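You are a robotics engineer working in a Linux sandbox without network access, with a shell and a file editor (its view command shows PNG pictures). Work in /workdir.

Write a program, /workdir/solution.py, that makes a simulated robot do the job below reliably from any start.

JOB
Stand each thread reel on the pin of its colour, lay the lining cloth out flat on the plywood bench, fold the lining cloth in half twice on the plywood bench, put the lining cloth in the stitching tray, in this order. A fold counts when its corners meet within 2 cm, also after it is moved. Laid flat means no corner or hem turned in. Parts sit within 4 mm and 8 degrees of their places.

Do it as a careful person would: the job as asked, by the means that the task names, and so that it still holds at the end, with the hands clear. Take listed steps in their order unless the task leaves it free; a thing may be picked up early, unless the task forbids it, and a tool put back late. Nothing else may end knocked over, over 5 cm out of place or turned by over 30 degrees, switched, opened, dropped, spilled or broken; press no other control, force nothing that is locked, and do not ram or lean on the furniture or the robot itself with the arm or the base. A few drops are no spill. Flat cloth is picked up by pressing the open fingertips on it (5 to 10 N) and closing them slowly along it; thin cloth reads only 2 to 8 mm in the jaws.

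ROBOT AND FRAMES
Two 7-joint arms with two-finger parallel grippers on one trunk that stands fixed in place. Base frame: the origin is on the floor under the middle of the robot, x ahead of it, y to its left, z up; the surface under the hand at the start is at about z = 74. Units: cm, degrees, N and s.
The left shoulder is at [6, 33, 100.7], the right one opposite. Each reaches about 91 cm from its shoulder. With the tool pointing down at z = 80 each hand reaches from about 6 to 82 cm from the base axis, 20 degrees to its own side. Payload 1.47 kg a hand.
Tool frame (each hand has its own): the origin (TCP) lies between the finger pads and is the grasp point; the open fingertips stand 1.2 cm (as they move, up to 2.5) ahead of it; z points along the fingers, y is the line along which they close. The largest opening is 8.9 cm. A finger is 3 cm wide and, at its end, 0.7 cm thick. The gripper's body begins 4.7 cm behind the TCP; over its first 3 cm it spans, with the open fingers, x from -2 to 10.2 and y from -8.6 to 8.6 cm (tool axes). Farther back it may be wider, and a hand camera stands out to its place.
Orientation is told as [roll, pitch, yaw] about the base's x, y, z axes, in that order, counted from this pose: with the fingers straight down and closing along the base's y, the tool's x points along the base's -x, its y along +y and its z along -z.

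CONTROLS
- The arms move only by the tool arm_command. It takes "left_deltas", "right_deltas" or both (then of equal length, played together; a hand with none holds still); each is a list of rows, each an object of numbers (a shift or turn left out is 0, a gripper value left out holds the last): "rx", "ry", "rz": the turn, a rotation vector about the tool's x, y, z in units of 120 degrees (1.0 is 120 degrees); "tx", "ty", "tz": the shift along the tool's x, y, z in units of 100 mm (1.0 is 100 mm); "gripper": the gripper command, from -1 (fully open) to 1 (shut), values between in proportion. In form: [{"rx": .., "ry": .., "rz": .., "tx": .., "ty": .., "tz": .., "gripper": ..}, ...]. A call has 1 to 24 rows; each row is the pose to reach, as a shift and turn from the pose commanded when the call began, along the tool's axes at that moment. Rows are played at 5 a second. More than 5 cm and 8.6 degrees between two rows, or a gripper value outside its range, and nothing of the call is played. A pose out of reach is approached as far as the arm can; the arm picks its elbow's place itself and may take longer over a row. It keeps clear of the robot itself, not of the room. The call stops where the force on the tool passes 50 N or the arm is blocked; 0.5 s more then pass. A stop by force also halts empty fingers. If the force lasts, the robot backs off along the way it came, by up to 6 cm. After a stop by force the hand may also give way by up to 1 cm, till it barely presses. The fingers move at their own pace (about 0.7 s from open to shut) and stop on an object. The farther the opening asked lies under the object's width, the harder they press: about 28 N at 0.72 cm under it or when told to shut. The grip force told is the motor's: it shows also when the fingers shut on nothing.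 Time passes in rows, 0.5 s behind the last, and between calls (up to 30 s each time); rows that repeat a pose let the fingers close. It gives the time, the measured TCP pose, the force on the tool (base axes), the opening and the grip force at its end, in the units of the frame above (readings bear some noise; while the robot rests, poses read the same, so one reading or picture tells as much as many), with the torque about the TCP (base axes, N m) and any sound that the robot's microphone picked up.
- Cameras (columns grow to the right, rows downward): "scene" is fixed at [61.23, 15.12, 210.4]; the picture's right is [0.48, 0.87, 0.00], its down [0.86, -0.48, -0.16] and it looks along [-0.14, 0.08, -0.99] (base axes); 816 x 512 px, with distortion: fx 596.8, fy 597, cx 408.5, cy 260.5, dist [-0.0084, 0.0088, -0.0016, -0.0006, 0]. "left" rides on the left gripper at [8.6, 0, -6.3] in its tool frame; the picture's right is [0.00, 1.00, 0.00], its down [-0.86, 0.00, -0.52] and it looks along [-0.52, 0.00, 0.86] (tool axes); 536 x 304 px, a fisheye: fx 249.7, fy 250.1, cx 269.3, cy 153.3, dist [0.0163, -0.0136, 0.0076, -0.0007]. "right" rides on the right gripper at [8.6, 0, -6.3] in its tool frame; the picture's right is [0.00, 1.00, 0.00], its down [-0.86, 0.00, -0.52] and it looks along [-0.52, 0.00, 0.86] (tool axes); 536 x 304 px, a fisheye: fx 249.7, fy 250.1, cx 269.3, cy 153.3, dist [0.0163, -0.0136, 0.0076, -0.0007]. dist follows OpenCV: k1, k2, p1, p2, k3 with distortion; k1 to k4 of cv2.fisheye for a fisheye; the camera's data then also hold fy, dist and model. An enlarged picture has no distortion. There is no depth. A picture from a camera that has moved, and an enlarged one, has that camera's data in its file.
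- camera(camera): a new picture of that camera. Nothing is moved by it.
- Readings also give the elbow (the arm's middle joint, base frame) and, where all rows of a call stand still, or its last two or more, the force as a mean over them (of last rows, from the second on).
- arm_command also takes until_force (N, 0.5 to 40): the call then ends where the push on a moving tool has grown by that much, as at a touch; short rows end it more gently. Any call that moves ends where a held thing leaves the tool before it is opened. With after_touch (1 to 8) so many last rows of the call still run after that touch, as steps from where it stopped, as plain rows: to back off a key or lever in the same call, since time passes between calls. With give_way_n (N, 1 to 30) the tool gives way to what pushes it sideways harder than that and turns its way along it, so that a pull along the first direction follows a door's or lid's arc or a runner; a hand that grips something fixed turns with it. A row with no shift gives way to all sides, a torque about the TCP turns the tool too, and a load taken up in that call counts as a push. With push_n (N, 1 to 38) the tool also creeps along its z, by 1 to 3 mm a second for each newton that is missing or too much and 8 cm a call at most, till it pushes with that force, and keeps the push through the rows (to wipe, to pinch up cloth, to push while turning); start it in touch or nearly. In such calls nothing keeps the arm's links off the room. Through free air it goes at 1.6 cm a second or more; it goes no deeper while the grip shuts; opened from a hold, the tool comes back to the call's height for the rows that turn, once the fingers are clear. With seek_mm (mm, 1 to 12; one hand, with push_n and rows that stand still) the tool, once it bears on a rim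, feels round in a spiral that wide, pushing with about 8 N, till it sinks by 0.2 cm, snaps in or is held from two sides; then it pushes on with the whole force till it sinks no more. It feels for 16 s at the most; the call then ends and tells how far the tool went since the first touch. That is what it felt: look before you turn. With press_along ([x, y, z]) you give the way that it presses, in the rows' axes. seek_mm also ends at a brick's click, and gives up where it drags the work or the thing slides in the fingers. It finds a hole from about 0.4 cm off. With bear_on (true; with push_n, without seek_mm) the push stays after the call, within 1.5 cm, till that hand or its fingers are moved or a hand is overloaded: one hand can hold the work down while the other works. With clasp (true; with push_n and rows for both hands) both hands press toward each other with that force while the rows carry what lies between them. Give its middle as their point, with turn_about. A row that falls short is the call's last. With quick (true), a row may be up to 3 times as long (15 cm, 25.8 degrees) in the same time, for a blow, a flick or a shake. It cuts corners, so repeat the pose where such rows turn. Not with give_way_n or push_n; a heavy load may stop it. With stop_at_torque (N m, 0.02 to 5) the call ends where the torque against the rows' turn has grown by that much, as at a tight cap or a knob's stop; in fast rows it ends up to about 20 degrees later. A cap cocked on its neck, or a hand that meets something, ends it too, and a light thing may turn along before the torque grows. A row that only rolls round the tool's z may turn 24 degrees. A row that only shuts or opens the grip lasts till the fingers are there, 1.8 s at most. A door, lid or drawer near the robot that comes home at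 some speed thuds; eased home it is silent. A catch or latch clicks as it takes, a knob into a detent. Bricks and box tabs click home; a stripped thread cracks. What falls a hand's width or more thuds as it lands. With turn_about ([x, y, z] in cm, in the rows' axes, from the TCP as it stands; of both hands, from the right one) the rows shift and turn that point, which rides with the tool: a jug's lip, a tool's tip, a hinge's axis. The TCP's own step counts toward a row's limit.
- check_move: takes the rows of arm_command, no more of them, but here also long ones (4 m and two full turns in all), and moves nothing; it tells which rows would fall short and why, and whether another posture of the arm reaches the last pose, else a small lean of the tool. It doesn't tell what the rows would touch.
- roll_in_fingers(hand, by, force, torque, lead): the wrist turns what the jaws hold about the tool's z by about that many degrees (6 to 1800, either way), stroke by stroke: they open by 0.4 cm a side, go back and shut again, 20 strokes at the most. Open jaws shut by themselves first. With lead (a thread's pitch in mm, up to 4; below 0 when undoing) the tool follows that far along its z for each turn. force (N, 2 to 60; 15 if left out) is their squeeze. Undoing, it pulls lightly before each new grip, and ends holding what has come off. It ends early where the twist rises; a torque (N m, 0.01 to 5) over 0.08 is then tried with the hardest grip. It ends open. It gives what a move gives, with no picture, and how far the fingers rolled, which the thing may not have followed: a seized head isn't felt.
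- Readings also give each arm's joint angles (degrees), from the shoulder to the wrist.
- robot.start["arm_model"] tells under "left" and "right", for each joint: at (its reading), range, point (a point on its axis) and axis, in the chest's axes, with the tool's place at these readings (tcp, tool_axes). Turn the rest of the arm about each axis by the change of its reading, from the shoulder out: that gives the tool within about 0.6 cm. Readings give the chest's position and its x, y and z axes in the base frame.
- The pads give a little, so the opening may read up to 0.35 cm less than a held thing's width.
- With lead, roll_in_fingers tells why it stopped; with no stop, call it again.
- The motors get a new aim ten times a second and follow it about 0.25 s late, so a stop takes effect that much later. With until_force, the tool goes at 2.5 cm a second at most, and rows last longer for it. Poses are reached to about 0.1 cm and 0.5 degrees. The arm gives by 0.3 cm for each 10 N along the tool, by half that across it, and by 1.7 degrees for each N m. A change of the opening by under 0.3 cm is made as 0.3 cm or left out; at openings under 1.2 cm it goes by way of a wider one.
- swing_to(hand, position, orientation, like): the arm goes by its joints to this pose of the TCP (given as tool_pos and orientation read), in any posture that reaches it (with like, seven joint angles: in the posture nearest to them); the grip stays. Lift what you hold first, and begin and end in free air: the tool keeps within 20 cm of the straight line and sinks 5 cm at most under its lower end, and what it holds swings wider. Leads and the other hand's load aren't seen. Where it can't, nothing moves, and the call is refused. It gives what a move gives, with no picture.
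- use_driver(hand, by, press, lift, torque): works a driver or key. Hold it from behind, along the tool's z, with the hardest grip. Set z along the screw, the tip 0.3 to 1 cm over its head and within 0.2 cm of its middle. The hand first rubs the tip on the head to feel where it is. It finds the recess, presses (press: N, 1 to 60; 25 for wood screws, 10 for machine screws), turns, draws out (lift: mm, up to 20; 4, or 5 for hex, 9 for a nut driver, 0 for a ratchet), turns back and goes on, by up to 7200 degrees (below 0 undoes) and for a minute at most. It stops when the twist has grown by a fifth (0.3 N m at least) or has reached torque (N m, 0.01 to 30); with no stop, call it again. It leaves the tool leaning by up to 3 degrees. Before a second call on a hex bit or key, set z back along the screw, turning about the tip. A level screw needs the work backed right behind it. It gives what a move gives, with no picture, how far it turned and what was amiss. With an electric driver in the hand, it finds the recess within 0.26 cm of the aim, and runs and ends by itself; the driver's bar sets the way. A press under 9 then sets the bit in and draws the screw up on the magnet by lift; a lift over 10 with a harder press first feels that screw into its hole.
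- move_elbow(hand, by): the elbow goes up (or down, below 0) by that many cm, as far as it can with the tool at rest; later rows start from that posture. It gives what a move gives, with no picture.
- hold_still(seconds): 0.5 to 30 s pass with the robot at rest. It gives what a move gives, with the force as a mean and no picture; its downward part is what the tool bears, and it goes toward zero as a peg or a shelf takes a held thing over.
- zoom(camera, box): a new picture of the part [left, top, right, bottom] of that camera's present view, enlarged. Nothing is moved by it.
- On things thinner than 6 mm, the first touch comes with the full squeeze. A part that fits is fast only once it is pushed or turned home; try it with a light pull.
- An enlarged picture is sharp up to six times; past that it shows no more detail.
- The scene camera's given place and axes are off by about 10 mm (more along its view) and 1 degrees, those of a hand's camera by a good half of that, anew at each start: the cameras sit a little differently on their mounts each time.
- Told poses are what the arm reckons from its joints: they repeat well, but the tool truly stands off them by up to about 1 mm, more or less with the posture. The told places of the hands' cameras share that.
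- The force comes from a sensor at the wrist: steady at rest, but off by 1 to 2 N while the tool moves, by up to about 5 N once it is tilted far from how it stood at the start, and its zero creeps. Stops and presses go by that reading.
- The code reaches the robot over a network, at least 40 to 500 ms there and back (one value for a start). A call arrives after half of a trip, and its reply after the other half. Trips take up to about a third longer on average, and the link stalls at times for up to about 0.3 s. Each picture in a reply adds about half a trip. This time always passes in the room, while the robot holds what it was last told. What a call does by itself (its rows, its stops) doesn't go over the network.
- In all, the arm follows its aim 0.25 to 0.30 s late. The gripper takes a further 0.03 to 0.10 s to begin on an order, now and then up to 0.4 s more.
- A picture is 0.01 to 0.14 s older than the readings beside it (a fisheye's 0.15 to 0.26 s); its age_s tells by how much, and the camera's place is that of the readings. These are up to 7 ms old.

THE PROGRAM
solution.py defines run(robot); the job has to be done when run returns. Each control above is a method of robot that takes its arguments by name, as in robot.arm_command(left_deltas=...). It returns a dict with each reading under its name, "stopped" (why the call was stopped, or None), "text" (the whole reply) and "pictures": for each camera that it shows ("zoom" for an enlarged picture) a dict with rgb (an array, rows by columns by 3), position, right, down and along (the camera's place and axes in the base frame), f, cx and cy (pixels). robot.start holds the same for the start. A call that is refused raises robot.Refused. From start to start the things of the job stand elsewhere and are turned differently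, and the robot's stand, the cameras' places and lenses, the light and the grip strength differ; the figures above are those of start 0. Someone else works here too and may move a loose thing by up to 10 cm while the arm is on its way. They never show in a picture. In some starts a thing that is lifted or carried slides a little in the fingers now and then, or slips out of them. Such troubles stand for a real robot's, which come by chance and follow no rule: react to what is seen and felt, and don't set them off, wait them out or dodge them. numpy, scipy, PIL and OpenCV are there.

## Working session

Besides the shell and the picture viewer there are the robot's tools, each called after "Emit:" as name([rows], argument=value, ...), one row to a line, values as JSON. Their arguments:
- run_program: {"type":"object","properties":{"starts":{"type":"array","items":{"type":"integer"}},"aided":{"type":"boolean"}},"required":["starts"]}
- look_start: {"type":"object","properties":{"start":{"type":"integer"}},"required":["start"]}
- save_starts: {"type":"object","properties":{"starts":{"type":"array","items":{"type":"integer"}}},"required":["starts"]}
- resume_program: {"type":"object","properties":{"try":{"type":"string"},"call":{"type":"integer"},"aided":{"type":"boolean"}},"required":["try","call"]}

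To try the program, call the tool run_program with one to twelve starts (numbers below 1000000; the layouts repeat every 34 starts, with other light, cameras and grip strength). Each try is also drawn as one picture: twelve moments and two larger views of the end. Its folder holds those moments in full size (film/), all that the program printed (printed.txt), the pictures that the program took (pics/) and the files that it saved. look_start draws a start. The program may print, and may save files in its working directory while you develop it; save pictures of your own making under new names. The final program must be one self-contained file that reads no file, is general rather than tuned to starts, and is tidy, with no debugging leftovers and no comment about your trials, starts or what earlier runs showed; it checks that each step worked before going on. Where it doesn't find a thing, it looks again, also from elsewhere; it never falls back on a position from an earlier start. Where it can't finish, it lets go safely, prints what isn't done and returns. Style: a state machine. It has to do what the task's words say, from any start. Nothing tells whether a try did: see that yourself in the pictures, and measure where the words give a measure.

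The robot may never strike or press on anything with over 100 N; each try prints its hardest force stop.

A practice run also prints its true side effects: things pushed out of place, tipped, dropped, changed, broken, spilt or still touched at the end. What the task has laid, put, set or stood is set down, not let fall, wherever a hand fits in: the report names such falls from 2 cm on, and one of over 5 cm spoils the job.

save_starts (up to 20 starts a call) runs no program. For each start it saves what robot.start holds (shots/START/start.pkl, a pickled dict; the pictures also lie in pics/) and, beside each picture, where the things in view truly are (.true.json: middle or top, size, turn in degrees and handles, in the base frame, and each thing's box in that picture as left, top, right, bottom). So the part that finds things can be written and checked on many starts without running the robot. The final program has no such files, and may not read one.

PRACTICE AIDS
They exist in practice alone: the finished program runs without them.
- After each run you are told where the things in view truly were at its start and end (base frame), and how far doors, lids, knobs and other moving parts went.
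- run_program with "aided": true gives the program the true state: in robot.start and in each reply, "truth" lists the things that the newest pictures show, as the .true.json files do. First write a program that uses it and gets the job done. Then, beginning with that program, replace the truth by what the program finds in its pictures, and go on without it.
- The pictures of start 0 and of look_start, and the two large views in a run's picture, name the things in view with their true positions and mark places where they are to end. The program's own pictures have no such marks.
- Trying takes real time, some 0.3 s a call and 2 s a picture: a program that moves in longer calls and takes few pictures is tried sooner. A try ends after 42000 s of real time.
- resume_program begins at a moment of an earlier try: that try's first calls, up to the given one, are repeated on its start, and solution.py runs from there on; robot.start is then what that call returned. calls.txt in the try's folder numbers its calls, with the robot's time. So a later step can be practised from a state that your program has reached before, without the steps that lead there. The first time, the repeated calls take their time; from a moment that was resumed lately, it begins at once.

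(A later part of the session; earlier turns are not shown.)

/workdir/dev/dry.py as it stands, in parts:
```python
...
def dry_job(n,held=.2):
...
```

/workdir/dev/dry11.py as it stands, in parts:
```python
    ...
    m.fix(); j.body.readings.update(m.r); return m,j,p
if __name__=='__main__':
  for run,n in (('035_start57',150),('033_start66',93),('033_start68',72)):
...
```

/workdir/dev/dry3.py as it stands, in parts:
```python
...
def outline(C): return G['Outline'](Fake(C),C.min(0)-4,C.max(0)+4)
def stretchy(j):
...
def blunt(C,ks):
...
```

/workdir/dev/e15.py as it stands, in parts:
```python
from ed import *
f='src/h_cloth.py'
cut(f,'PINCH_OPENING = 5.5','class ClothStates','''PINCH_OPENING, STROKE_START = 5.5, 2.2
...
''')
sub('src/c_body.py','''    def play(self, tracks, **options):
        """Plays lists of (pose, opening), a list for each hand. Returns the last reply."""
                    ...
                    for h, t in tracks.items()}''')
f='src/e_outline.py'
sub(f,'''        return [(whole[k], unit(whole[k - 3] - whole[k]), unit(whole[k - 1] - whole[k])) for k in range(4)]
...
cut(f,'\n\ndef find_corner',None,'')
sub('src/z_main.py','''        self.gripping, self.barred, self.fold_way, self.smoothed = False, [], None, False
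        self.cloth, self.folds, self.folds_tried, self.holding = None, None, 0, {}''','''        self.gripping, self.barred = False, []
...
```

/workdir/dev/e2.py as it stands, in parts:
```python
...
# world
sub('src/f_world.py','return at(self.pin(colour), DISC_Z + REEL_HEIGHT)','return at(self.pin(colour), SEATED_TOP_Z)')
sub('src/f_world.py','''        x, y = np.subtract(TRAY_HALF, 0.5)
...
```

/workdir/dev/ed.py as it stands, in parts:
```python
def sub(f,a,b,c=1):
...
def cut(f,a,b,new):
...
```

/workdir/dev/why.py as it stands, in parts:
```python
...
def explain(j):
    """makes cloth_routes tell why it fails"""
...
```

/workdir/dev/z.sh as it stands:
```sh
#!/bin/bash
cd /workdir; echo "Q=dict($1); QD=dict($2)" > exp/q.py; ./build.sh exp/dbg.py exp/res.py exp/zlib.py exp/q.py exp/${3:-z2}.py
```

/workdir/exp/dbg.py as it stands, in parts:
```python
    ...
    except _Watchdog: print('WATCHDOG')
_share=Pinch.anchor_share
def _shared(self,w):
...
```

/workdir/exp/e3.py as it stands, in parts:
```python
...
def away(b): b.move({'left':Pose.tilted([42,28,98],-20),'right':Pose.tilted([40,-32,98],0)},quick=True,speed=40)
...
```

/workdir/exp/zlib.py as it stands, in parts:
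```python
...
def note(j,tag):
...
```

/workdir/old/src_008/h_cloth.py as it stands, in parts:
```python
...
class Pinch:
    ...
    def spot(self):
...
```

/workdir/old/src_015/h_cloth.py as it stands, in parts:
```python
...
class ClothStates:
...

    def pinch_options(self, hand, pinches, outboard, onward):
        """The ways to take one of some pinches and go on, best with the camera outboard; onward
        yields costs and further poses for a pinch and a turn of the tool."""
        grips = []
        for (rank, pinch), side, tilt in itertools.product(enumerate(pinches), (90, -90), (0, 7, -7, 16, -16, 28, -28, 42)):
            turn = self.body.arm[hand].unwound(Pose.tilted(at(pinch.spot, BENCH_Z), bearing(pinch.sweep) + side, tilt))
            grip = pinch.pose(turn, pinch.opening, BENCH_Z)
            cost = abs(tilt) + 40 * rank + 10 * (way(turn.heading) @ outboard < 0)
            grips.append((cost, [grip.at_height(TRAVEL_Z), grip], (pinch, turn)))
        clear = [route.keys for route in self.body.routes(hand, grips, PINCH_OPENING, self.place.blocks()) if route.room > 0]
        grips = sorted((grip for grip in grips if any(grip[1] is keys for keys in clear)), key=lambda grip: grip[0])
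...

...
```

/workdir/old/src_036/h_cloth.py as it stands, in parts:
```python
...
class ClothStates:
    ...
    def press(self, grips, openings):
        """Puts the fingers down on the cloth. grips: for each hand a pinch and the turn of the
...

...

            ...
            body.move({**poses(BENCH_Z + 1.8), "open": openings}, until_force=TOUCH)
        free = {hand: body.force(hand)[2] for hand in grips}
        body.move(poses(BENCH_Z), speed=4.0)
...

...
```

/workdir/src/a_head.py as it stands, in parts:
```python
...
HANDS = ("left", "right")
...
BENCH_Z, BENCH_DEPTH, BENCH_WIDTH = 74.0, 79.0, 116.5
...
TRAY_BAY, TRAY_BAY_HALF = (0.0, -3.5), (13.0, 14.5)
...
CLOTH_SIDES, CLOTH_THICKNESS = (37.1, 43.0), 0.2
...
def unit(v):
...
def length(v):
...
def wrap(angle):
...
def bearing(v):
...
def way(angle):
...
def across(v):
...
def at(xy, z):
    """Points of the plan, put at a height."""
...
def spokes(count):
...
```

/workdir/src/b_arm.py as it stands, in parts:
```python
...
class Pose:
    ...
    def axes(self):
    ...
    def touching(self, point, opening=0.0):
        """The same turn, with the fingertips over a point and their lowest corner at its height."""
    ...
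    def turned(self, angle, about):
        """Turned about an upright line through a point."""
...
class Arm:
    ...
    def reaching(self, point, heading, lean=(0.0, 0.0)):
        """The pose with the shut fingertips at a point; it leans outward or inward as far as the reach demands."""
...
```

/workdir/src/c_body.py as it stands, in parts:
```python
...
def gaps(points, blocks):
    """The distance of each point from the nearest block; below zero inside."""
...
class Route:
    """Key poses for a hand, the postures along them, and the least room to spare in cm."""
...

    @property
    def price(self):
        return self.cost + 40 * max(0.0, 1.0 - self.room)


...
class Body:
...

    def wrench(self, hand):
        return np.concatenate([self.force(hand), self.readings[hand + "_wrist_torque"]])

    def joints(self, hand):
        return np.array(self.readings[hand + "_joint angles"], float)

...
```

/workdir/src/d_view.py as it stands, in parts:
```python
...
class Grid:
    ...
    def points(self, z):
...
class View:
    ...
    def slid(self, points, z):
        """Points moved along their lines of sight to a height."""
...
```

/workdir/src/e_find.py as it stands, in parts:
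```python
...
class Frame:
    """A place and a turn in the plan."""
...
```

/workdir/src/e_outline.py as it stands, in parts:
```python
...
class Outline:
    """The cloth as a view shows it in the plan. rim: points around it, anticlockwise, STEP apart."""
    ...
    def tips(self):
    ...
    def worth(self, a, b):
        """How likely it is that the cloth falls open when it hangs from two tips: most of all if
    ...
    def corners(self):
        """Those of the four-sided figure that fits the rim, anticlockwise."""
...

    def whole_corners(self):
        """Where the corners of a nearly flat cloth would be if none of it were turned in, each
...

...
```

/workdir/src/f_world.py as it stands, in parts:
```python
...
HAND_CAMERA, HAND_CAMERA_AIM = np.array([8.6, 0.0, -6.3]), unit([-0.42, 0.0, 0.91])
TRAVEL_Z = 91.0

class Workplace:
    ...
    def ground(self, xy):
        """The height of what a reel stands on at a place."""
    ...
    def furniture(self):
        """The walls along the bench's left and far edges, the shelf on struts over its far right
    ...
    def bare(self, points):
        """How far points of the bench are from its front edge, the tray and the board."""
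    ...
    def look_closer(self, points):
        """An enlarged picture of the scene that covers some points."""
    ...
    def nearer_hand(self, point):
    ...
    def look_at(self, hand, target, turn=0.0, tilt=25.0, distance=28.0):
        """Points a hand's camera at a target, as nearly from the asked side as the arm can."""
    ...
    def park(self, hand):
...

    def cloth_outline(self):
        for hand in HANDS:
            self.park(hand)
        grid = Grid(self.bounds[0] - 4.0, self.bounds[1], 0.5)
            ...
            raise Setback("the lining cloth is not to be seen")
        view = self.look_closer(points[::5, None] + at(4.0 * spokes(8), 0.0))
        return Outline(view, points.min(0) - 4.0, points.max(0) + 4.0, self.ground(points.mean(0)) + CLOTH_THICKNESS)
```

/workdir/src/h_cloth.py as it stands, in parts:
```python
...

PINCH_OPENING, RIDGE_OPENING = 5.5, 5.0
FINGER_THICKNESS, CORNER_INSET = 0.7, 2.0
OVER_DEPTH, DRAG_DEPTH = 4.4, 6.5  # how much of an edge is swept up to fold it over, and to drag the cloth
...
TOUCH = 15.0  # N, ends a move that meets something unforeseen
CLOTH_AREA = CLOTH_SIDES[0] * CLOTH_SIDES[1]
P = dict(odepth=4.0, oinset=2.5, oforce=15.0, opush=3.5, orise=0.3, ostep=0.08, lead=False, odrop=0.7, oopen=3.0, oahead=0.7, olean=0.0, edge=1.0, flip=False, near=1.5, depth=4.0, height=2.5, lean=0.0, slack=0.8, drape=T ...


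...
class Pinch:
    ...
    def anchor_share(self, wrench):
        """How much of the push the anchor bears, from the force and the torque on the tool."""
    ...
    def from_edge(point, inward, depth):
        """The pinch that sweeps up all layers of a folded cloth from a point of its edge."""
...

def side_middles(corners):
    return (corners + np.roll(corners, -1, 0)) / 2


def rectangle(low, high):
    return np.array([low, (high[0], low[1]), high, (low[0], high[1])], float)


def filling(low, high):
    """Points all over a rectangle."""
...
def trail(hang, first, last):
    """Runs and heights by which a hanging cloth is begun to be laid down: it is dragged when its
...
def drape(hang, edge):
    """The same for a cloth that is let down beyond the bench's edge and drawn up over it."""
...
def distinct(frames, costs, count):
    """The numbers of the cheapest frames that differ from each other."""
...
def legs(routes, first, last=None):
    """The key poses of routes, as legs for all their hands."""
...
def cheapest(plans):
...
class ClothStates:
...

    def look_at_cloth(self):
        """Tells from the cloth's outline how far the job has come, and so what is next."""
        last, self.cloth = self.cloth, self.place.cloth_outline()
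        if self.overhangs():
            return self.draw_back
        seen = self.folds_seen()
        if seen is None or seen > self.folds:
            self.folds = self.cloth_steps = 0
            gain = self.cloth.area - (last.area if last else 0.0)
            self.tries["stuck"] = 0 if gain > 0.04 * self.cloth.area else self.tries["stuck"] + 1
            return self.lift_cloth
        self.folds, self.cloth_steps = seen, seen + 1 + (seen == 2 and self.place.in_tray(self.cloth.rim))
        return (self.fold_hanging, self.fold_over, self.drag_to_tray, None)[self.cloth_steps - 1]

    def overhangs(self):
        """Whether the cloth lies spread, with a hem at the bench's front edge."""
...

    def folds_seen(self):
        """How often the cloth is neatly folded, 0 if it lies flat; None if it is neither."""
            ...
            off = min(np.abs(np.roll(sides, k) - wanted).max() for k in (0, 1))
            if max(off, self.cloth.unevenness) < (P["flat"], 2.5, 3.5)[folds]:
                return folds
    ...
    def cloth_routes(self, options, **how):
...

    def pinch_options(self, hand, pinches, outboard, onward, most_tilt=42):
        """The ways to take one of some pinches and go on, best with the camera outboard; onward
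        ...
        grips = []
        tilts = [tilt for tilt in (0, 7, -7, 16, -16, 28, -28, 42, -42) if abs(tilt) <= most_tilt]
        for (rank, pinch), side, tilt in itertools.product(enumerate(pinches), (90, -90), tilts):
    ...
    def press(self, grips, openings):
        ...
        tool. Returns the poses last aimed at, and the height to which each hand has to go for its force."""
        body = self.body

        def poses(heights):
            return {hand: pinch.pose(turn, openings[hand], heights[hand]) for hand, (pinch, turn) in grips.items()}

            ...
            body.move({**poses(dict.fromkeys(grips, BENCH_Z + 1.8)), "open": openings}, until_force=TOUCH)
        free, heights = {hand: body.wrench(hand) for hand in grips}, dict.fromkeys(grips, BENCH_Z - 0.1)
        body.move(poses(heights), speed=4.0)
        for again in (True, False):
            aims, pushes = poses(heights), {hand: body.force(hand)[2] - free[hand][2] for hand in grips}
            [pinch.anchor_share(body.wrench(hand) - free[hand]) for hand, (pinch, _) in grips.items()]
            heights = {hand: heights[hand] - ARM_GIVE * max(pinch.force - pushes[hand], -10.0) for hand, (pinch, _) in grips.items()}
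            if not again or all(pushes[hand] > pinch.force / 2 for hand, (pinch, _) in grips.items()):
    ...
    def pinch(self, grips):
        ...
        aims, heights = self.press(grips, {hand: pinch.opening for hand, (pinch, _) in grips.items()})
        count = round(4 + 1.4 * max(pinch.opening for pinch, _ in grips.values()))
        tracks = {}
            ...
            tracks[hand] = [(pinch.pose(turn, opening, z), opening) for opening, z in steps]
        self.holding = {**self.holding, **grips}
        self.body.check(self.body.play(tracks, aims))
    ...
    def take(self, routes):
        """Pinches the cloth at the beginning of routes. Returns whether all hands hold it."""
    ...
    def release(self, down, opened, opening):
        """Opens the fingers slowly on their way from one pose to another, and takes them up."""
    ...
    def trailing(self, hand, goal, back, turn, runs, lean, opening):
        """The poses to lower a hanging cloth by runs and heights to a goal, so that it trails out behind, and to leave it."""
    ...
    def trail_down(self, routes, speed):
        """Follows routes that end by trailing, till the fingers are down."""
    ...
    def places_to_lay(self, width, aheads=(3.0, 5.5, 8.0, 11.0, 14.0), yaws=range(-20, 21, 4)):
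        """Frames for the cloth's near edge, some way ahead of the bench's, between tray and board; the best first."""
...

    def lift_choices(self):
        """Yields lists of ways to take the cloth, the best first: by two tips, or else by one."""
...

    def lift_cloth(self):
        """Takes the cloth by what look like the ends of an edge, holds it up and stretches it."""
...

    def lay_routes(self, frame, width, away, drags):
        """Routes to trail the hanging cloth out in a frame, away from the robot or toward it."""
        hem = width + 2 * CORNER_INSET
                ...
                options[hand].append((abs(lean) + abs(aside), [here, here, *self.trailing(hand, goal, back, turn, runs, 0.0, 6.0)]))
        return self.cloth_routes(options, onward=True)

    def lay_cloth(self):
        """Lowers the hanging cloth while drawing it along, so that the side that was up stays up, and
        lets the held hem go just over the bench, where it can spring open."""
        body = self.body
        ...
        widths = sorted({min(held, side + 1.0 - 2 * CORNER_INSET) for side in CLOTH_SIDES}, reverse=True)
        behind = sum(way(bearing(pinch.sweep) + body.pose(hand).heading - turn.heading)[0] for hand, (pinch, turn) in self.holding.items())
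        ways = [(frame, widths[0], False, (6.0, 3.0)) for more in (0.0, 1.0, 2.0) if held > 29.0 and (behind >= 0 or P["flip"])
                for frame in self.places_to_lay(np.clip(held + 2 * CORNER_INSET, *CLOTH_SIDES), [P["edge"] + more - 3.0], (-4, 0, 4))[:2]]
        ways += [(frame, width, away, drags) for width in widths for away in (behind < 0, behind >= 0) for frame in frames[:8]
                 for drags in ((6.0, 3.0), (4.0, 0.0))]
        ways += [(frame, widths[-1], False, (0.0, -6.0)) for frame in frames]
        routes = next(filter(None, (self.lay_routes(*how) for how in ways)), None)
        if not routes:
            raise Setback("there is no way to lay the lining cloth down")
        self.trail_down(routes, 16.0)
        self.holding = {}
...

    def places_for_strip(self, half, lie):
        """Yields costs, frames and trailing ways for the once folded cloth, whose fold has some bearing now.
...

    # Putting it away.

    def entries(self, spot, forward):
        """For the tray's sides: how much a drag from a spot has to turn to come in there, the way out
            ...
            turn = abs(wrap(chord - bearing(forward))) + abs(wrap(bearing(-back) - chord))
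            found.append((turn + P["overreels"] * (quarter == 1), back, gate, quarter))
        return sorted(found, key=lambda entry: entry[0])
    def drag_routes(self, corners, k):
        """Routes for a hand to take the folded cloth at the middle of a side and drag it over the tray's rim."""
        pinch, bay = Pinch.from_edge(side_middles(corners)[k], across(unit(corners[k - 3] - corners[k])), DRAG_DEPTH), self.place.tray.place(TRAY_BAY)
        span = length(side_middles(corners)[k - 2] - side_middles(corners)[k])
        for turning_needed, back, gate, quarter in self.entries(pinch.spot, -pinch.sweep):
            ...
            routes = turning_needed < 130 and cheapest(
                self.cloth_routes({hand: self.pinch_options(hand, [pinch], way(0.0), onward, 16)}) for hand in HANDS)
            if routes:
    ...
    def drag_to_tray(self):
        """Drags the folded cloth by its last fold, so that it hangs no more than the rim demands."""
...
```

```bash
cd /workdir/dev; cat > /tmp/e.py <<'E'
from ed import *
f='src/h_cloth.py'
cut(f,'PINCH_OPENING, RIDGE_OPENING','def side_middles','''PINCH_OPENING, CORNER_INSET = 5.5, 2.0
ARM_GIVE = 0.04  # cm for each newton
TOUCH = 15.0  # N, ends a move that meets something unforeseen
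CLOTH_AREA = CLOTH_SIDES[0] * CLOTH_SIDES[1]
P = dict(op=7.0, force=16.0, farforce=12.0, eased=3.2, inset=1.2, rise=0.7, lower=1.0, drags=(4.0, 5.0), stagger=0.0,
         ddepth=4.5, dforce=12.0, deased=2.5, edge=1.0, depth=4.0, height=2.5, slack=0.8, gates=(0.9, 1.3, 1.3, 2.0))


@dataclass(frozen=True)
class Pinch:
    """Both fingers pressed on the cloth, to meet at a spot. They move evenly, or one is the anchor
    on the spot while the other sweeps toward it. At the opening "eased" they leave the bench and
    shut on the ridge they have raised: pressed further, they would drag only the top one of several layers."""
    spot: np.ndarray
    sweep: np.ndarray
    opening: float
    force: float = 10.0
    anchored: bool = False
    eased: float = 0.5
    most_tilt: float = 42.0

    def pose(self, turn, opening, z):
        return turn.touching(at(self.spot - self.anchored * opening / 2 * self.sweep, z), opening)

    @property
    def bite(self):
        """How far the cloth reaches up between the shut fingers."""
        return (self.opening - self.eased) / 2 + 0.25


''')
cut(f,'    def look_at_cloth(self):','    def overhangs','''    def look_at_cloth(self):
        """Tells from the cloth's outline how far the job has come, and so what is next."""
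        self.cloth = self.place.cloth_outline()
        if self.overhangs():
            return self.draw_back
        in_tray = self.folds == 2 and self.place.in_tray(self.cloth.rim)
        seen = self.folds_seen(in_tray)
        if seen is None or seen > self.folds:
            return self.lift_cloth
        self.folds, self.cloth_steps, self.lifted_area = seen, seen + 1 + (in_tray and seen == 2), 0.0
        return (self.fold_once, self.fold_again, self.drag_to_tray, None)[self.cloth_steps - 1]

''')
sub(f,'def folds_seen(self):','def folds_seen(self, in_tray):')
sub(f,'(P["flat"], 2.5, 3.5)[folds]','P["gates"][folds + (in_tray and folds == 2)]')
sub(f,'outboard, onward, most_tilt=42):','outboard, onward):')
sub(f,'''        tilts = [tilt for tilt in (0, 7, -7, 16, -16, 28, -28, 42, -42) if abs(tilt) <= most_tilt]''','''        tilts = [tilt for tilt in (0, 7, -7, 16, -16, 28, -28, 42, -42) if abs(tilt) <= pinches[0].most_tilt]''')
sub(f,'''{hand: body.wrench(hand) for hand in grips}''','''{hand: body.force(hand)[2] for hand in grips}''')
sub(f,'free[hand][2] for','free[hand] for')
sub(f,'''            [pinch.anchor_share(body.wrench(hand) - free[hand]) for hand, (pinch, _) in grips.items()]\n''','')
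cut('src/c_body.py','    def wrench(self','    def joints(','')
cut(f,'        count = round(4 + 1.4','        self.holding = {**self.holding, **grips}','''        count = round(1.5 + 1.6 * max(pinch.opening - pinch.eased for pinch, _ in grips.values()))
        tracks = {}
        for hand, (pinch, turn) in grips.items():
            steps = [(opening, heights[hand]) for opening in (pinch.opening, *np.linspace(pinch.opening, pinch.eased, count))]
            steps += [(max(pinch.eased - by, 0.0), BENCH_Z + (P["rise"] if pinch.eased > 1.0 else 0.2)) for by in (0.8, 2.0, 4.0, 4.0)]
            tracks[hand] = [(pinch.pose(turn, opening, z), opening) for opening, z in steps]
''')
cut(f,'    def lift_choices(self):','    def lift_cloth','''    def faulty_way(self):
        """The way toward the hem of a nearly flat cloth that is best taken next. The near one has
        hung free, so what is missing in depth is at the far one; what is missing in width is at a side."""
        sides, stuck = self.cloth.sides, self.tries["stuck"]
        k = int(np.argmax(side_middles(self.cloth.corners)[:, 0]))
        size = (sides[[k, k - 1]] + sides[[k - 2, k - 3]]) / 2
        lack = np.array(CLOTH_SIDES)[::1 if size[0] < size[1] else -1] - size
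        return way(90.0 * (-1) ** stuck * ((lack[0] > max(lack[1], 0.7)) != (stuck % 3 == 2)))

    def lift_choices(self):
        """Yields lists of ways to take the cloth, the best first: by two tips, or else by one."""
        cloth, stuck = self.cloth, self.tries["stuck"] % 4
        spread = cloth.area > 0.8 * CLOTH_AREA
        faulty = self.faulty_way() if spread else np.zeros(2)
        pairs = [(a, b) for a, b in itertools.combinations(cloth.tips, 2) if length(a.point - b.point) > 17]
        pairs.sort(key=lambda pair: -cloth.worth(*pair) * (
            1.6 + stuck if unit(pair[0].point + pair[1].point - 2 * cloth.rim.mean(0)) @ faulty > 0.7 else 1.0))
        for pair in pairs[:8] if spread else pairs[stuck // 2:8 * (stuck < 3)]:
            yield [dict(zip(HANDS, pair)), dict(zip(HANDS, pair[::-1]))]
        for tip in sorted(cloth.tips, key=lambda tip: -tip.quality):
            yield [{hand: tip} for hand in HANDS]

''')
sub(f,'''        body = self.body
        hang = self.places_to_lay''','''        body = self.body
        self.tries["stuck"] = 0 if self.cloth.area > 1.04 * self.lifted_area else self.tries["stuck"] + 1
        self.folds, self.cloth_steps, self.lifted_area = 0, 0, self.cloth.area
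        hang = self.places_to_lay''')
sub(f,'''    def lay_routes(self, frame, width, away, drags):
        """Routes to trail the hanging cloth out in a frame, away from the robot or toward it."""''','''    def lay_options(self, frame, width, away, drags):
        """For each holding hand, the ways to trail the cloth out in a frame, away from the robot or toward it."""''')
sub(f,'''        return self.cloth_routes(options, onward=True)
''','''        return options
''')
cut(f,'        behind = sum(way(','        self.trail_down(routes, 16.0)','''        ways = [(frame, widths[0], False, (6.0, 3.0)) for more in (0.0, 1.0, 2.0) if held > 29.0
                for frame in self.places_to_lay(np.clip(held + 2 * CORNER_INSET, *CLOTH_SIDES), [P["edge"] + more - 3.0], (-4, 0, 4))[:2]]
        ways += [(frame, width, away, drags) for width in widths for away in (False, True) for frame in frames[:6]
                 for drags in ((6.0, 3.0), (4.0, 0.0))]
        routes = next(filter(None, (self.cloth_routes(self.lay_options(*how), onward=True) for how in ways)), None)
        if not routes:
            plainest = self.lay_options(frames[0], widths[-1], False, (4.0, 0.0))
            routes = [Route(hand, options[0][1], None, 0.0, 0.0) for hand, options in plainest.items()]
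''')
sub(f,'''        """Lowers the hanging cloth while drawing it along, so that the side that was up stays up, and
        lets the held hem go just over the bench, where it can spring open."""''','''        """Lowers the hanging cloth while drawing it along, and lets the held hem go at the bench's
        front edge, where it falls open. If no way is known, the arms follow the plainest as well as they can."""''')
cut(f,'    def places_for_strip','    # Putting it away.','''    def middle_line(self, heading):
        """The ends of the cloth's middle line that runs some way, and half the size that it has when folded there."""
        middles, sides = side_middles(self.cloth.corners), self.cloth.sides
        k = int(np.argmin(middles @ heading))
        return middles[[k, k - 2]], np.array([length(middles[k] - middles[k - 2]) / 2, (sides[k] + sides[k - 2]) / 8])

    def places_for_fold(self, half, landing, yaws, cost):
        """The best frames for the folded cloth. A frame's x runs along the fold and its y toward the
        hems, behind which there has to be some room for their landing."""
        place = self.place
        frames = [Frame(place.corner + [ahead, aside], yaw) for ahead in np.arange(12.0, 42.0, 2.0)
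                  for aside in np.arange(45.0, 100.0, 2.0) for yaw in yaws]
        shape = filling(-half - [0.0, 3.0], half + [0.0, landing])
        free = place.bare(np.array([frame.place(shape) for frame in frames])).min(1)
        frames = list(itertools.compress(frames, free > -2.0))
        costs = 8 * np.maximum(2.5 - free[free > -2.0], 0) + [cost(frame) for frame in frames]
        return [frames[k] for k in distinct(frames, costs, 12)]

    def hang_routes(self, pinches, frame, half, draped):
        """Routes for both hands to take two pinches, hang the cloth up by them and lay it down in a frame."""
        middle, back, plans = np.mean([pinch.spot for pinch in pinches], 0), frame.axes[1], []
        swing = wrap(2 * (frame.yaw - bearing(pinches[1].spot - pinches[0].spot))) / 2
        hang, goal = 2 * half[1] - pinches[0].bite + 0.5 - P["lower"] * self.folds, frame.centre - (half[1] - pinches[0].bite) * back
        for hands in (HANDS, HANDS[::-1]):
            options = {}
            for hand, pinch in zip(hands, pinches):
                end = Frame(goal, swing).place(pinch.spot - middle)
                runs = drape(hang, (self.place.corner[0] - end[0]) / back[0]) if draped else trail(hang, *P["drags"])
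                runs += [(P["drags"][1] + 3.0, 3.4), (0.0, 0.5)]

                def onward(pinch, turn, hand=hand, end=end, runs=runs):
                    up = self.body.arm[hand].reaching(at(pinch.spot, BENCH_Z + hang + 2.0), turn.heading, turn.lean)
                    for lean in (20.0, 10.0):
                        yield 20.0 - lean, [up] + self.trailing(hand, end, back, turn.turned(swing, turn.pos), runs, lean, 3.5)

                options[hand] = self.pinch_options(hand, [pinch], pinch.spot - middle, onward)
            plans.append(self.cloth_routes(options))
        return cheapest(plans)

    def fold(self, plans):
        """Follows the first plan that has routes: hung up by the ends of its middle line, the cloth falls into halves."""
        routes = next(filter(None, plans), None)
        self.tries["pinches"] += 1
        if not routes or self.tries["pinches"] > 3:
            self.tries["pinches"] = 0
            return self.lift_cloth
        if not self.take(routes):
            self.spread({route.hand: route.note for route in routes})
            return self.look_at_cloth
        self.folds, self.tries["pinches"] = self.folds + 1, 0
        self.crease = unit((routes[0].keys[-3].tips - routes[0].keys[-4].tips)[:2])
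        self.trail_down(routes, 10.0)
        self.release(*legs(routes, -3, -1), 3.5)
        return self.look_at_cloth

    def fold_once(self):
        """The first fold runs across the bench; if possible the hems are drawn up over its front edge."""
        ends, half = self.middle_line(way(90.0))
        line = unit(ends[1] - ends[0])
        pinches = [Pinch(end + side * CORNER_INSET * line - P["stagger"] / 2 * across(line), across(line), 5.0) for end, side in zip(ends, (1, -1))]

        def cost(frame):
            return length((frame.centre - HANDY_PLACE) * [1.0, 0.5]) + abs(wrap(2 * frame.yaw - 180.0)) / 6

        return self.fold(self.hang_routes(pinches, frame, half, draped)
                         for draped, landing, yaws in ((True, 1.0, range(74, 107, 8)), (False, 9.0, range(-90, 91, 180)))
                         for frame in self.places_for_fold(half, landing, yaws, cost))

    def fold_again(self):
        """The second fold is laid to face the tray. On the strip's open side the fingers press hard, to raise both layers."""
        ends, half = self.middle_line(self.crease)
        line = unit(ends[1] - ends[0])
        pinches = [Pinch(end + inset * line, across(line), P["op"], force, eased=P["eased"], most_tilt=tilt)
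                   for end, inset, force, tilt in zip(ends, (P["inset"], -CORNER_INSET), (P["force"], P["farforce"]), (7, 42))]

        def cost(frame):
            turn, *_ = self.entries(frame.place([0.0, P["ddepth"] - half[1]]), -frame.axes[1])[0]
            return turn / 3 + abs(wrap(2 * (frame.yaw - bearing(line)))) / 6 + length(frame.centre - HANDY_PLACE) / 2

        frames = self.places_for_fold(half, 9.0, bearing(line) + np.add.outer((0, 180), range(-30, 31, 10)).ravel(), cost)
        return self.fold(self.hang_routes(pinches, frame, half, False) for foresight in (True, False) for frame in frames
                         if not foresight or self.drag_routes(frame.place(rectangle(-half, half)), 0))

''')
sub(f,'CLOTH_AREA = CLOTH_SIDES[0] * CLOTH_SIDES[1]\n','CLOTH_AREA = CLOTH_SIDES[0] * CLOTH_SIDES[1]\nHANDY_PLACE = (43.0, 0.0)  # where both hands work best side by side or one behind the other\n')
sub(f,'turn + P["overreels"] * (quarter == 1)','turn + 20.0 * (quarter == 1)')
sub(f,'''        pinch, bay = Pinch.from_edge(side_middles(corners)[k], across(unit(corners[k - 3] - corners[k])), DRAG_DEPTH), self.place.tray.place(TRAY_BAY)
''','''        inward, bay, DRAG_DEPTH = across(unit(corners[k - 3] - corners[k])), self.place.tray.place(TRAY_BAY), P["ddepth"]
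        pinch = Pinch(side_middles(corners)[k] + DRAG_DEPTH * inward, inward, DRAG_DEPTH + 1.5, P["dforce"], True, P["deased"], 16.0)
''')
sub(f,'way(0.0), onward, 16)','way(0.0), onward)')
sub('src/z_main.py','''        self.folds = self.cloth_steps = 0
''','''        self.folds = self.cloth_steps = self.lifted_area = 0
''')
sub('src/f_world.py','''        view = self.look_closer(points[::5, None] + at(4.0 * spokes(8), 0.0))
        return Outline(view, points.min(0) - 4.0, points.max(0) + 4.0, self.ground(points.mean(0)) + CLOTH_THICKNESS)''','''        around, middle = points[::5, None] + at(4.0 * spokes(8), 0.0), points.mean(0)
        z = self.ground(middle) + CLOTH_THICKNESS
        if self.in_tray(middle) and gaps(scene.slid(around, SHELF_Z), self.furniture()).min() < 0:
            bay = at(self.tray.place(TRAY_BAY), z)
            return Outline(self.look_at(self.nearer_hand(bay), bay, tilt=12.0, distance=38.0), bay - 26.0, bay + 26.0, z)
        return Outline(self.look_closer(around), points.min(0) - 4.0, points.max(0) + 4.0, z)''')
sub('src/f_world.py','''    def cloth_outline(self):
''','''    def cloth_outline(self):
        """The cloth as the scene camera sees it, or a hand's where the shelf is in the way."""
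''')
sub('src/f_world.py','TRAVEL_Z = 91.0','TRAVEL_Z, SHELF_Z = 91.0, 116.0')
cut('src/e_outline.py','    def whole_corners','    @property\n    def sides','')
cut('exp/dbg.py','_share=Pinch.anchor_share','','')
E
PYTHONPATH=. python /tmp/e.py; cd ..; ./build.sh exp/dbg.py; cat > dev/dry7.py <<'E'
"""the whole cloth stage on the kinematic mock"""
from why import *
def rect(c,yaw,w,d): return G['Frame'](np.array(c),yaw).place([(0,-w/2),(d,-w/2),(d,w/2),(0,w/2)])
if __name__=='__main__':
  for n in map(int,sys.argv[1:]):
    m,j,p,C=dry_job(n,.3); C=C[:,:2]; out=[n]; t0=time.process_time(); stretchy(j); T=[0]
    if os.environ.get('WIDE'): C=rect(j.places_to_lay(43)[0].centre,j.places_to_lay(43)[0].yaw,43,37.1)
    if os.environ.get('WHY'): explain(j)
    def lap(): t=time.process_time(); d=t-max(T[0],t0); T[0]=t; return f'({d:.0f}s)'
    seen=[]; td=j.trail_down; j.trail_down=lambda r,s:(seen.append(r),td(r,s))
    tk=j.take; taken=[]; j.take=lambda r:(taken.append(r),tk(r))[1]
    hr=j.hang_routes; H=[]; j.hang_routes=lambda *a:(H.append(a),hr(*a))[1]
    def tr(): r=seen[-1]; return f'x{r[0].keys[-3].tips[0]:.0f} dir{bearing(r[0].keys[-3].tips-r[0].keys[-7].tips):.0f}'+(' BLIND' if r[0].postures is None else '')
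    try:
        f=j.places_to_lay(37.1)[0]; g=j.places_to_lay(43)[0]; out.append(f'{p.corner[0]:.0f} y{f.centre[1]:.0f} free {p.bare(f.place(G["filling"]((0,-18.5),(43,18.5)))).min():.0f},{p.bare(g.place(G["filling"]((0,-21.5),(37,21.5)))).min():.0f}')
        if os.environ.get('LIFT','1')=='1':
            for name,ks in (('far',(0,1)),('near',(2,3)),('left',(1,2)),('right',(0,3))):
                j.lifted_area=0; j.cloth=outline(blunt(C,ks)); park(p); j.faulty_way=lambda:way(dict(far=0,near=180,left=90,right=-90)[name]); j.lift_cloth(); R=taken[-1]
                mid=np.mean([r.note[0].spot for r in R],0); j.lay_cloth(); out.append(f'{name}{len(R)}@{bearing(mid-C.mean(0)):.0f} '+tr()+lap())
        if os.environ.get('FOLD','1')=='1':
          for fold in (j.fold_once,j.fold_again):
            j.cloth=outline(C); park(p); H.clear()
            if fold()!=j.look_at_cloth: raise G['Setback']('NOFOLD')
            _,fr,half,draped=H[-1]; C=fr.place(G['rectangle'](-half,half))
            out.append(f'f{j.folds}{"D" if draped else ""} n{len(H)} {fr.centre.round()}/{fr.yaw:.0f} free{p.bare(fr.place(G["filling"](-half,half))).min():.0f} l{[round(length(r.keys[1].lean)) for r in taken[-1]]}'+lap())
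          j.cloth=outline(C); park(p)
          if j.drag_to_tray()!=j.look_at_cloth: raise G['Setback']('NODRAG')
          r=taken[-1][0]; out.append(f'D {r.hand[0]} l{length(r.keys[1].lean):.0f} top{max(k.tips[2] for k in r.keys[2:-1]):.0f} sw{r.keys[-1].heading-r.keys[1].heading:.0f}'+lap())
    except G['Setback'] as e: out.append(repr(e))
    print(*out,sep=' | ',flush=True)
E
cd dev; (LIFT=0 timeout 550 python dry7.py $(seq 0 16) > /tmp/a.txt 2>&1 & LIFT=0 timeout 550 python dry7.py $(seq 17 33) > /tmp/b.txt 2>&1; wait); cat /tmp/a.txt /tmp/b.txt | cut -c1-200
```

```text
0 | 20 y43 free 1,-2 | f1 n14 [46. 43.]/-90 free0 l[16, 0](5s) | Setback('NOFOLD')
1 | 20 y14 free 3,1 | f1D n1 [42. 15.]/90 free3 l[0, 0](2s) | f2 n1 [36.  5.]/0 free5 l[7, 16](1s) | D r l0 top84 sw52(0s)
2 | 25 y4 free 1,-1 | f1D n1 [43.  6.]/90 free4 l[0, 0](2s) | f2 n1 [45.  0.]/20 free7 l[0, 7](2s) | D r l0 top84 sw11(0s)
3 | 20 y11 free 2,-1 | f1D n1 [42. 13.]/90 free3 l[0, 0](3s) | f2 n1 [44.  5.]/10 free6 l[7, 7](2s) | D r l0 top88 sw12(0s)
4 | 25 y18 free 2,-1 | f1D n1 [41. 18.]/98 free2 l[0, 0](1s) | f2 n6 [59. 20.]/8 free11 l[7, 0](5s) | D l l7 top85 sw-12(0s)
5 | 20 y8 free 3,0 | f1D n1 [40.  7.]/90 free5 l[0, 0](2s) | f2 n1 [44. -1.]/30 free6 l[7, 7](2s) | D r l16 top89 sw14(0s)
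6 | 20 y11 free 7,4 | f1D n1 [42.  7.]/90 free3 l[0, 0](3s) | f2 n1 [38.  1.]/0 free7 l[7, 7](2s) | D l l0 top84 sw8(0s)
7 | 20 y6 free 3,0 | f1D n1 [42.  5.]/90 free3 l[0, 16](3s) | f2 n4 [48.  1.]/10 free7 l[7, 7](5s) | D r l0 top84 sw-16(0s)
8 | 25 y10 free 2,-1 | f1D n1 [43. 10.]/90 free2 l[0, 0](2s) | f2 n1 [39.  4.]/0 free3 l[0, 16](1s) | D r l0 top84 sw55(0s)
9 | 25 y6 free 5,3 | f1D n1 [43.  0.]/90 free3 l[0, 0](2s) | f2 n1 [49.  2.]/10 free12 l[7, 0](2s) | D r l0 top84 sw6(0s)
10 | 20 y13 free 4,2 | f1D n1 [44.  9.]/90 free4 l[0, 0](1s) | f2 n1 [42.  1.]/0 free6 l[16, 7](1s) | D r l0 top84 sw19(0s)
11 | 20 y15 free 2,-0 | f1D n1 [36. 15.]/90 free4 l[0, 0](2s) | f2 n1 [36.  7.]/0 free5 l[7, 16](2s) | D r l0 top84 sw32(0s)
12 | 25 y7 free 3,-0 | f1D n1 [43.  1.]/90 free7 l[0, 0](1s) | f2 n1 [43.  1.]/0 free7 l[0, 7](2s) | D r l7 top85 sw79(0s)
13 | 25 y16 free 5,2 | f1D n1 [43. 12.]/90 free3 l[0, 0](2s) | f2 n1 [49.  6.]/10 free6 l[7, 7](2s) | D l l0 top84 sw-4(0s)
14 | 25 y17 free 1,-1 | f1D n1 [41. 10.]/90 free5 l[0, 0](2s) | f2 n1 [45.  4.]/20 free6 l[0, 7](2s) | D r l0 top84 sw27(0s)
15 | 20 y4 free 4,1 | f1D n1 [44.  3.]/90 free3 l[0, 16](3s) | f2 n3 [44. -1.]/10 free8 l[7, 0](3s) | D r l0 top84 sw-7(0s)
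16 | 25 y11 free 2,-1 | f1D n1 [41. 12.]/90 free2 l[0, 0](2s) | f2 n1 [39.  4.]/0 free3 l[0, 16](1s) | D r l0 top88 sw52(0s)
17 | 25 y10 free 3,-0 | f1D n1 [43. 10.]/90 free3 l[0, 0](3s) | f2 n1 [45.  2.]/10 free6 l[7, 7](2s) | D r l0 top84 sw-1(0s)
18 | 25 y8 free 1,-1 | f1D n1 [45.  9.]/90 free1 l[0, 0](2s) | f2 n1 [39.  3.]/0 free3 l[0, 16](1s) | D r l0 top88 sw63(0s)
19 | 25 y18 free 5,2 | f1D n1 [43. 14.]/90 free4 l[0, 0](2s) | f2 n1 [45.  6.]/10 free5 l[0, 16](1s) | D r l0 top84 sw12(0s)
20 | 25 y9 free 3,2 | f1D n1 [43.  9.]/90 free3 l[0, 0](2s) | f2 n4 [57.  9.]/0 free13 l[7, 0](5s) | D r l0 top84 sw-17(0s)
21 | 25 y18 free 3,0 | f1D n1 [41. 14.]/90 free5 l[0, 0](1s) | f2 n1 [39.  2.]/0 free3 l[0, 16](2s) | D r l0 top84 sw41(0s)
22 | 25 y5 free 4,3 | f1D n1 [43.  0.]/90 free4 l[0, 0](2s) | f2 n1 [43.  0.]/0 free7 l[7, 7](1s) | D r l0 top84 sw21(0s)
23 | 20 y4 free 1,-1 | f1D n1 [44.  5.]/98 free1 l[7, 7](3s) | f2 n7 [52.  3.]/18 free6 l[7, 0](7s) | D r l0 top84 sw-43(0s)
24 | 25 y8 free 3,2 | f1D n1 [43.  4.]/90 free4 l[0, 0](2s) | f2 n2 [49.  4.]/10 free12 l[0, 7](3s) | D r l0 top84 sw10(0s)
25 | 20 y3 free 7,5 | f1D n1 [42.  0.]/90 free4 l[0, 16](2s) | f2 n10 [56.  6.]/0 free15 l[7, 7](9s) | D r l0 top84 sw-10(1s)
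26 | 25 y18 free 2,-1 | f1D n1 [39. 14.]/90 free3 l[0, 0](1s) | f2 n2 [39.  8.]/0 free3 l[7, 16](3s) | D r l0 top84 sw52(0s)
27 | 25 y10 free 3,-0 | f1D n1 [43. 10.]/90 free3 l[0, 0](2s) | f2 n6 [55.  8.]/0 free10 l[7, 7](5s) | D r l0 top84 sw-1(0s)
28 | 20 y16 free 3,1 | f1D n1 [42. 16.]/90 free4 l[0, 0](1s) | f2 n1 [36. 10.]/0 free5 l[7, 16](3s) | D r l0 top88 sw75(0s)
29 | 20 y13 free 1,-2 | f1D n1 [36.  9.]/90 free5 l[0, 0](2s) | f2 n1 [36. -1.]/0 free5 l[7, 7](2s) | D r l0 top84 sw50(0s)
30 | 20 y19 free 2,-1 | f1D n1 [46. 20.]/90 free2 l[0, 0](1s) | f2 n2 [58. 20.]/0 free12 l[0, 7](4s) | D l l0 top84 sw-6(0s)
31 | 25 y4 free 4,1 | f1D n1 [43.  1.]/90 free5 l[0, 16](3s) | f2 n7 [55. -5.]/0 free5 l[16, 7](6s) | D r l0 top84 sw13(0s)
32 | 25 y28 free 2,-1 | f1D n1 [43. 28.]/98 free2 l[7, 7](1s) | f2 n1 [49. 24.]/8 free6 l[0, 16](2s) | D l l0 top88 sw-1(0s)
33 | 25 y18 free 5,2 | f1D n1 [43. 16.]/90 free3 l[0, 0](1s) | Setback('NOFOLD')
```

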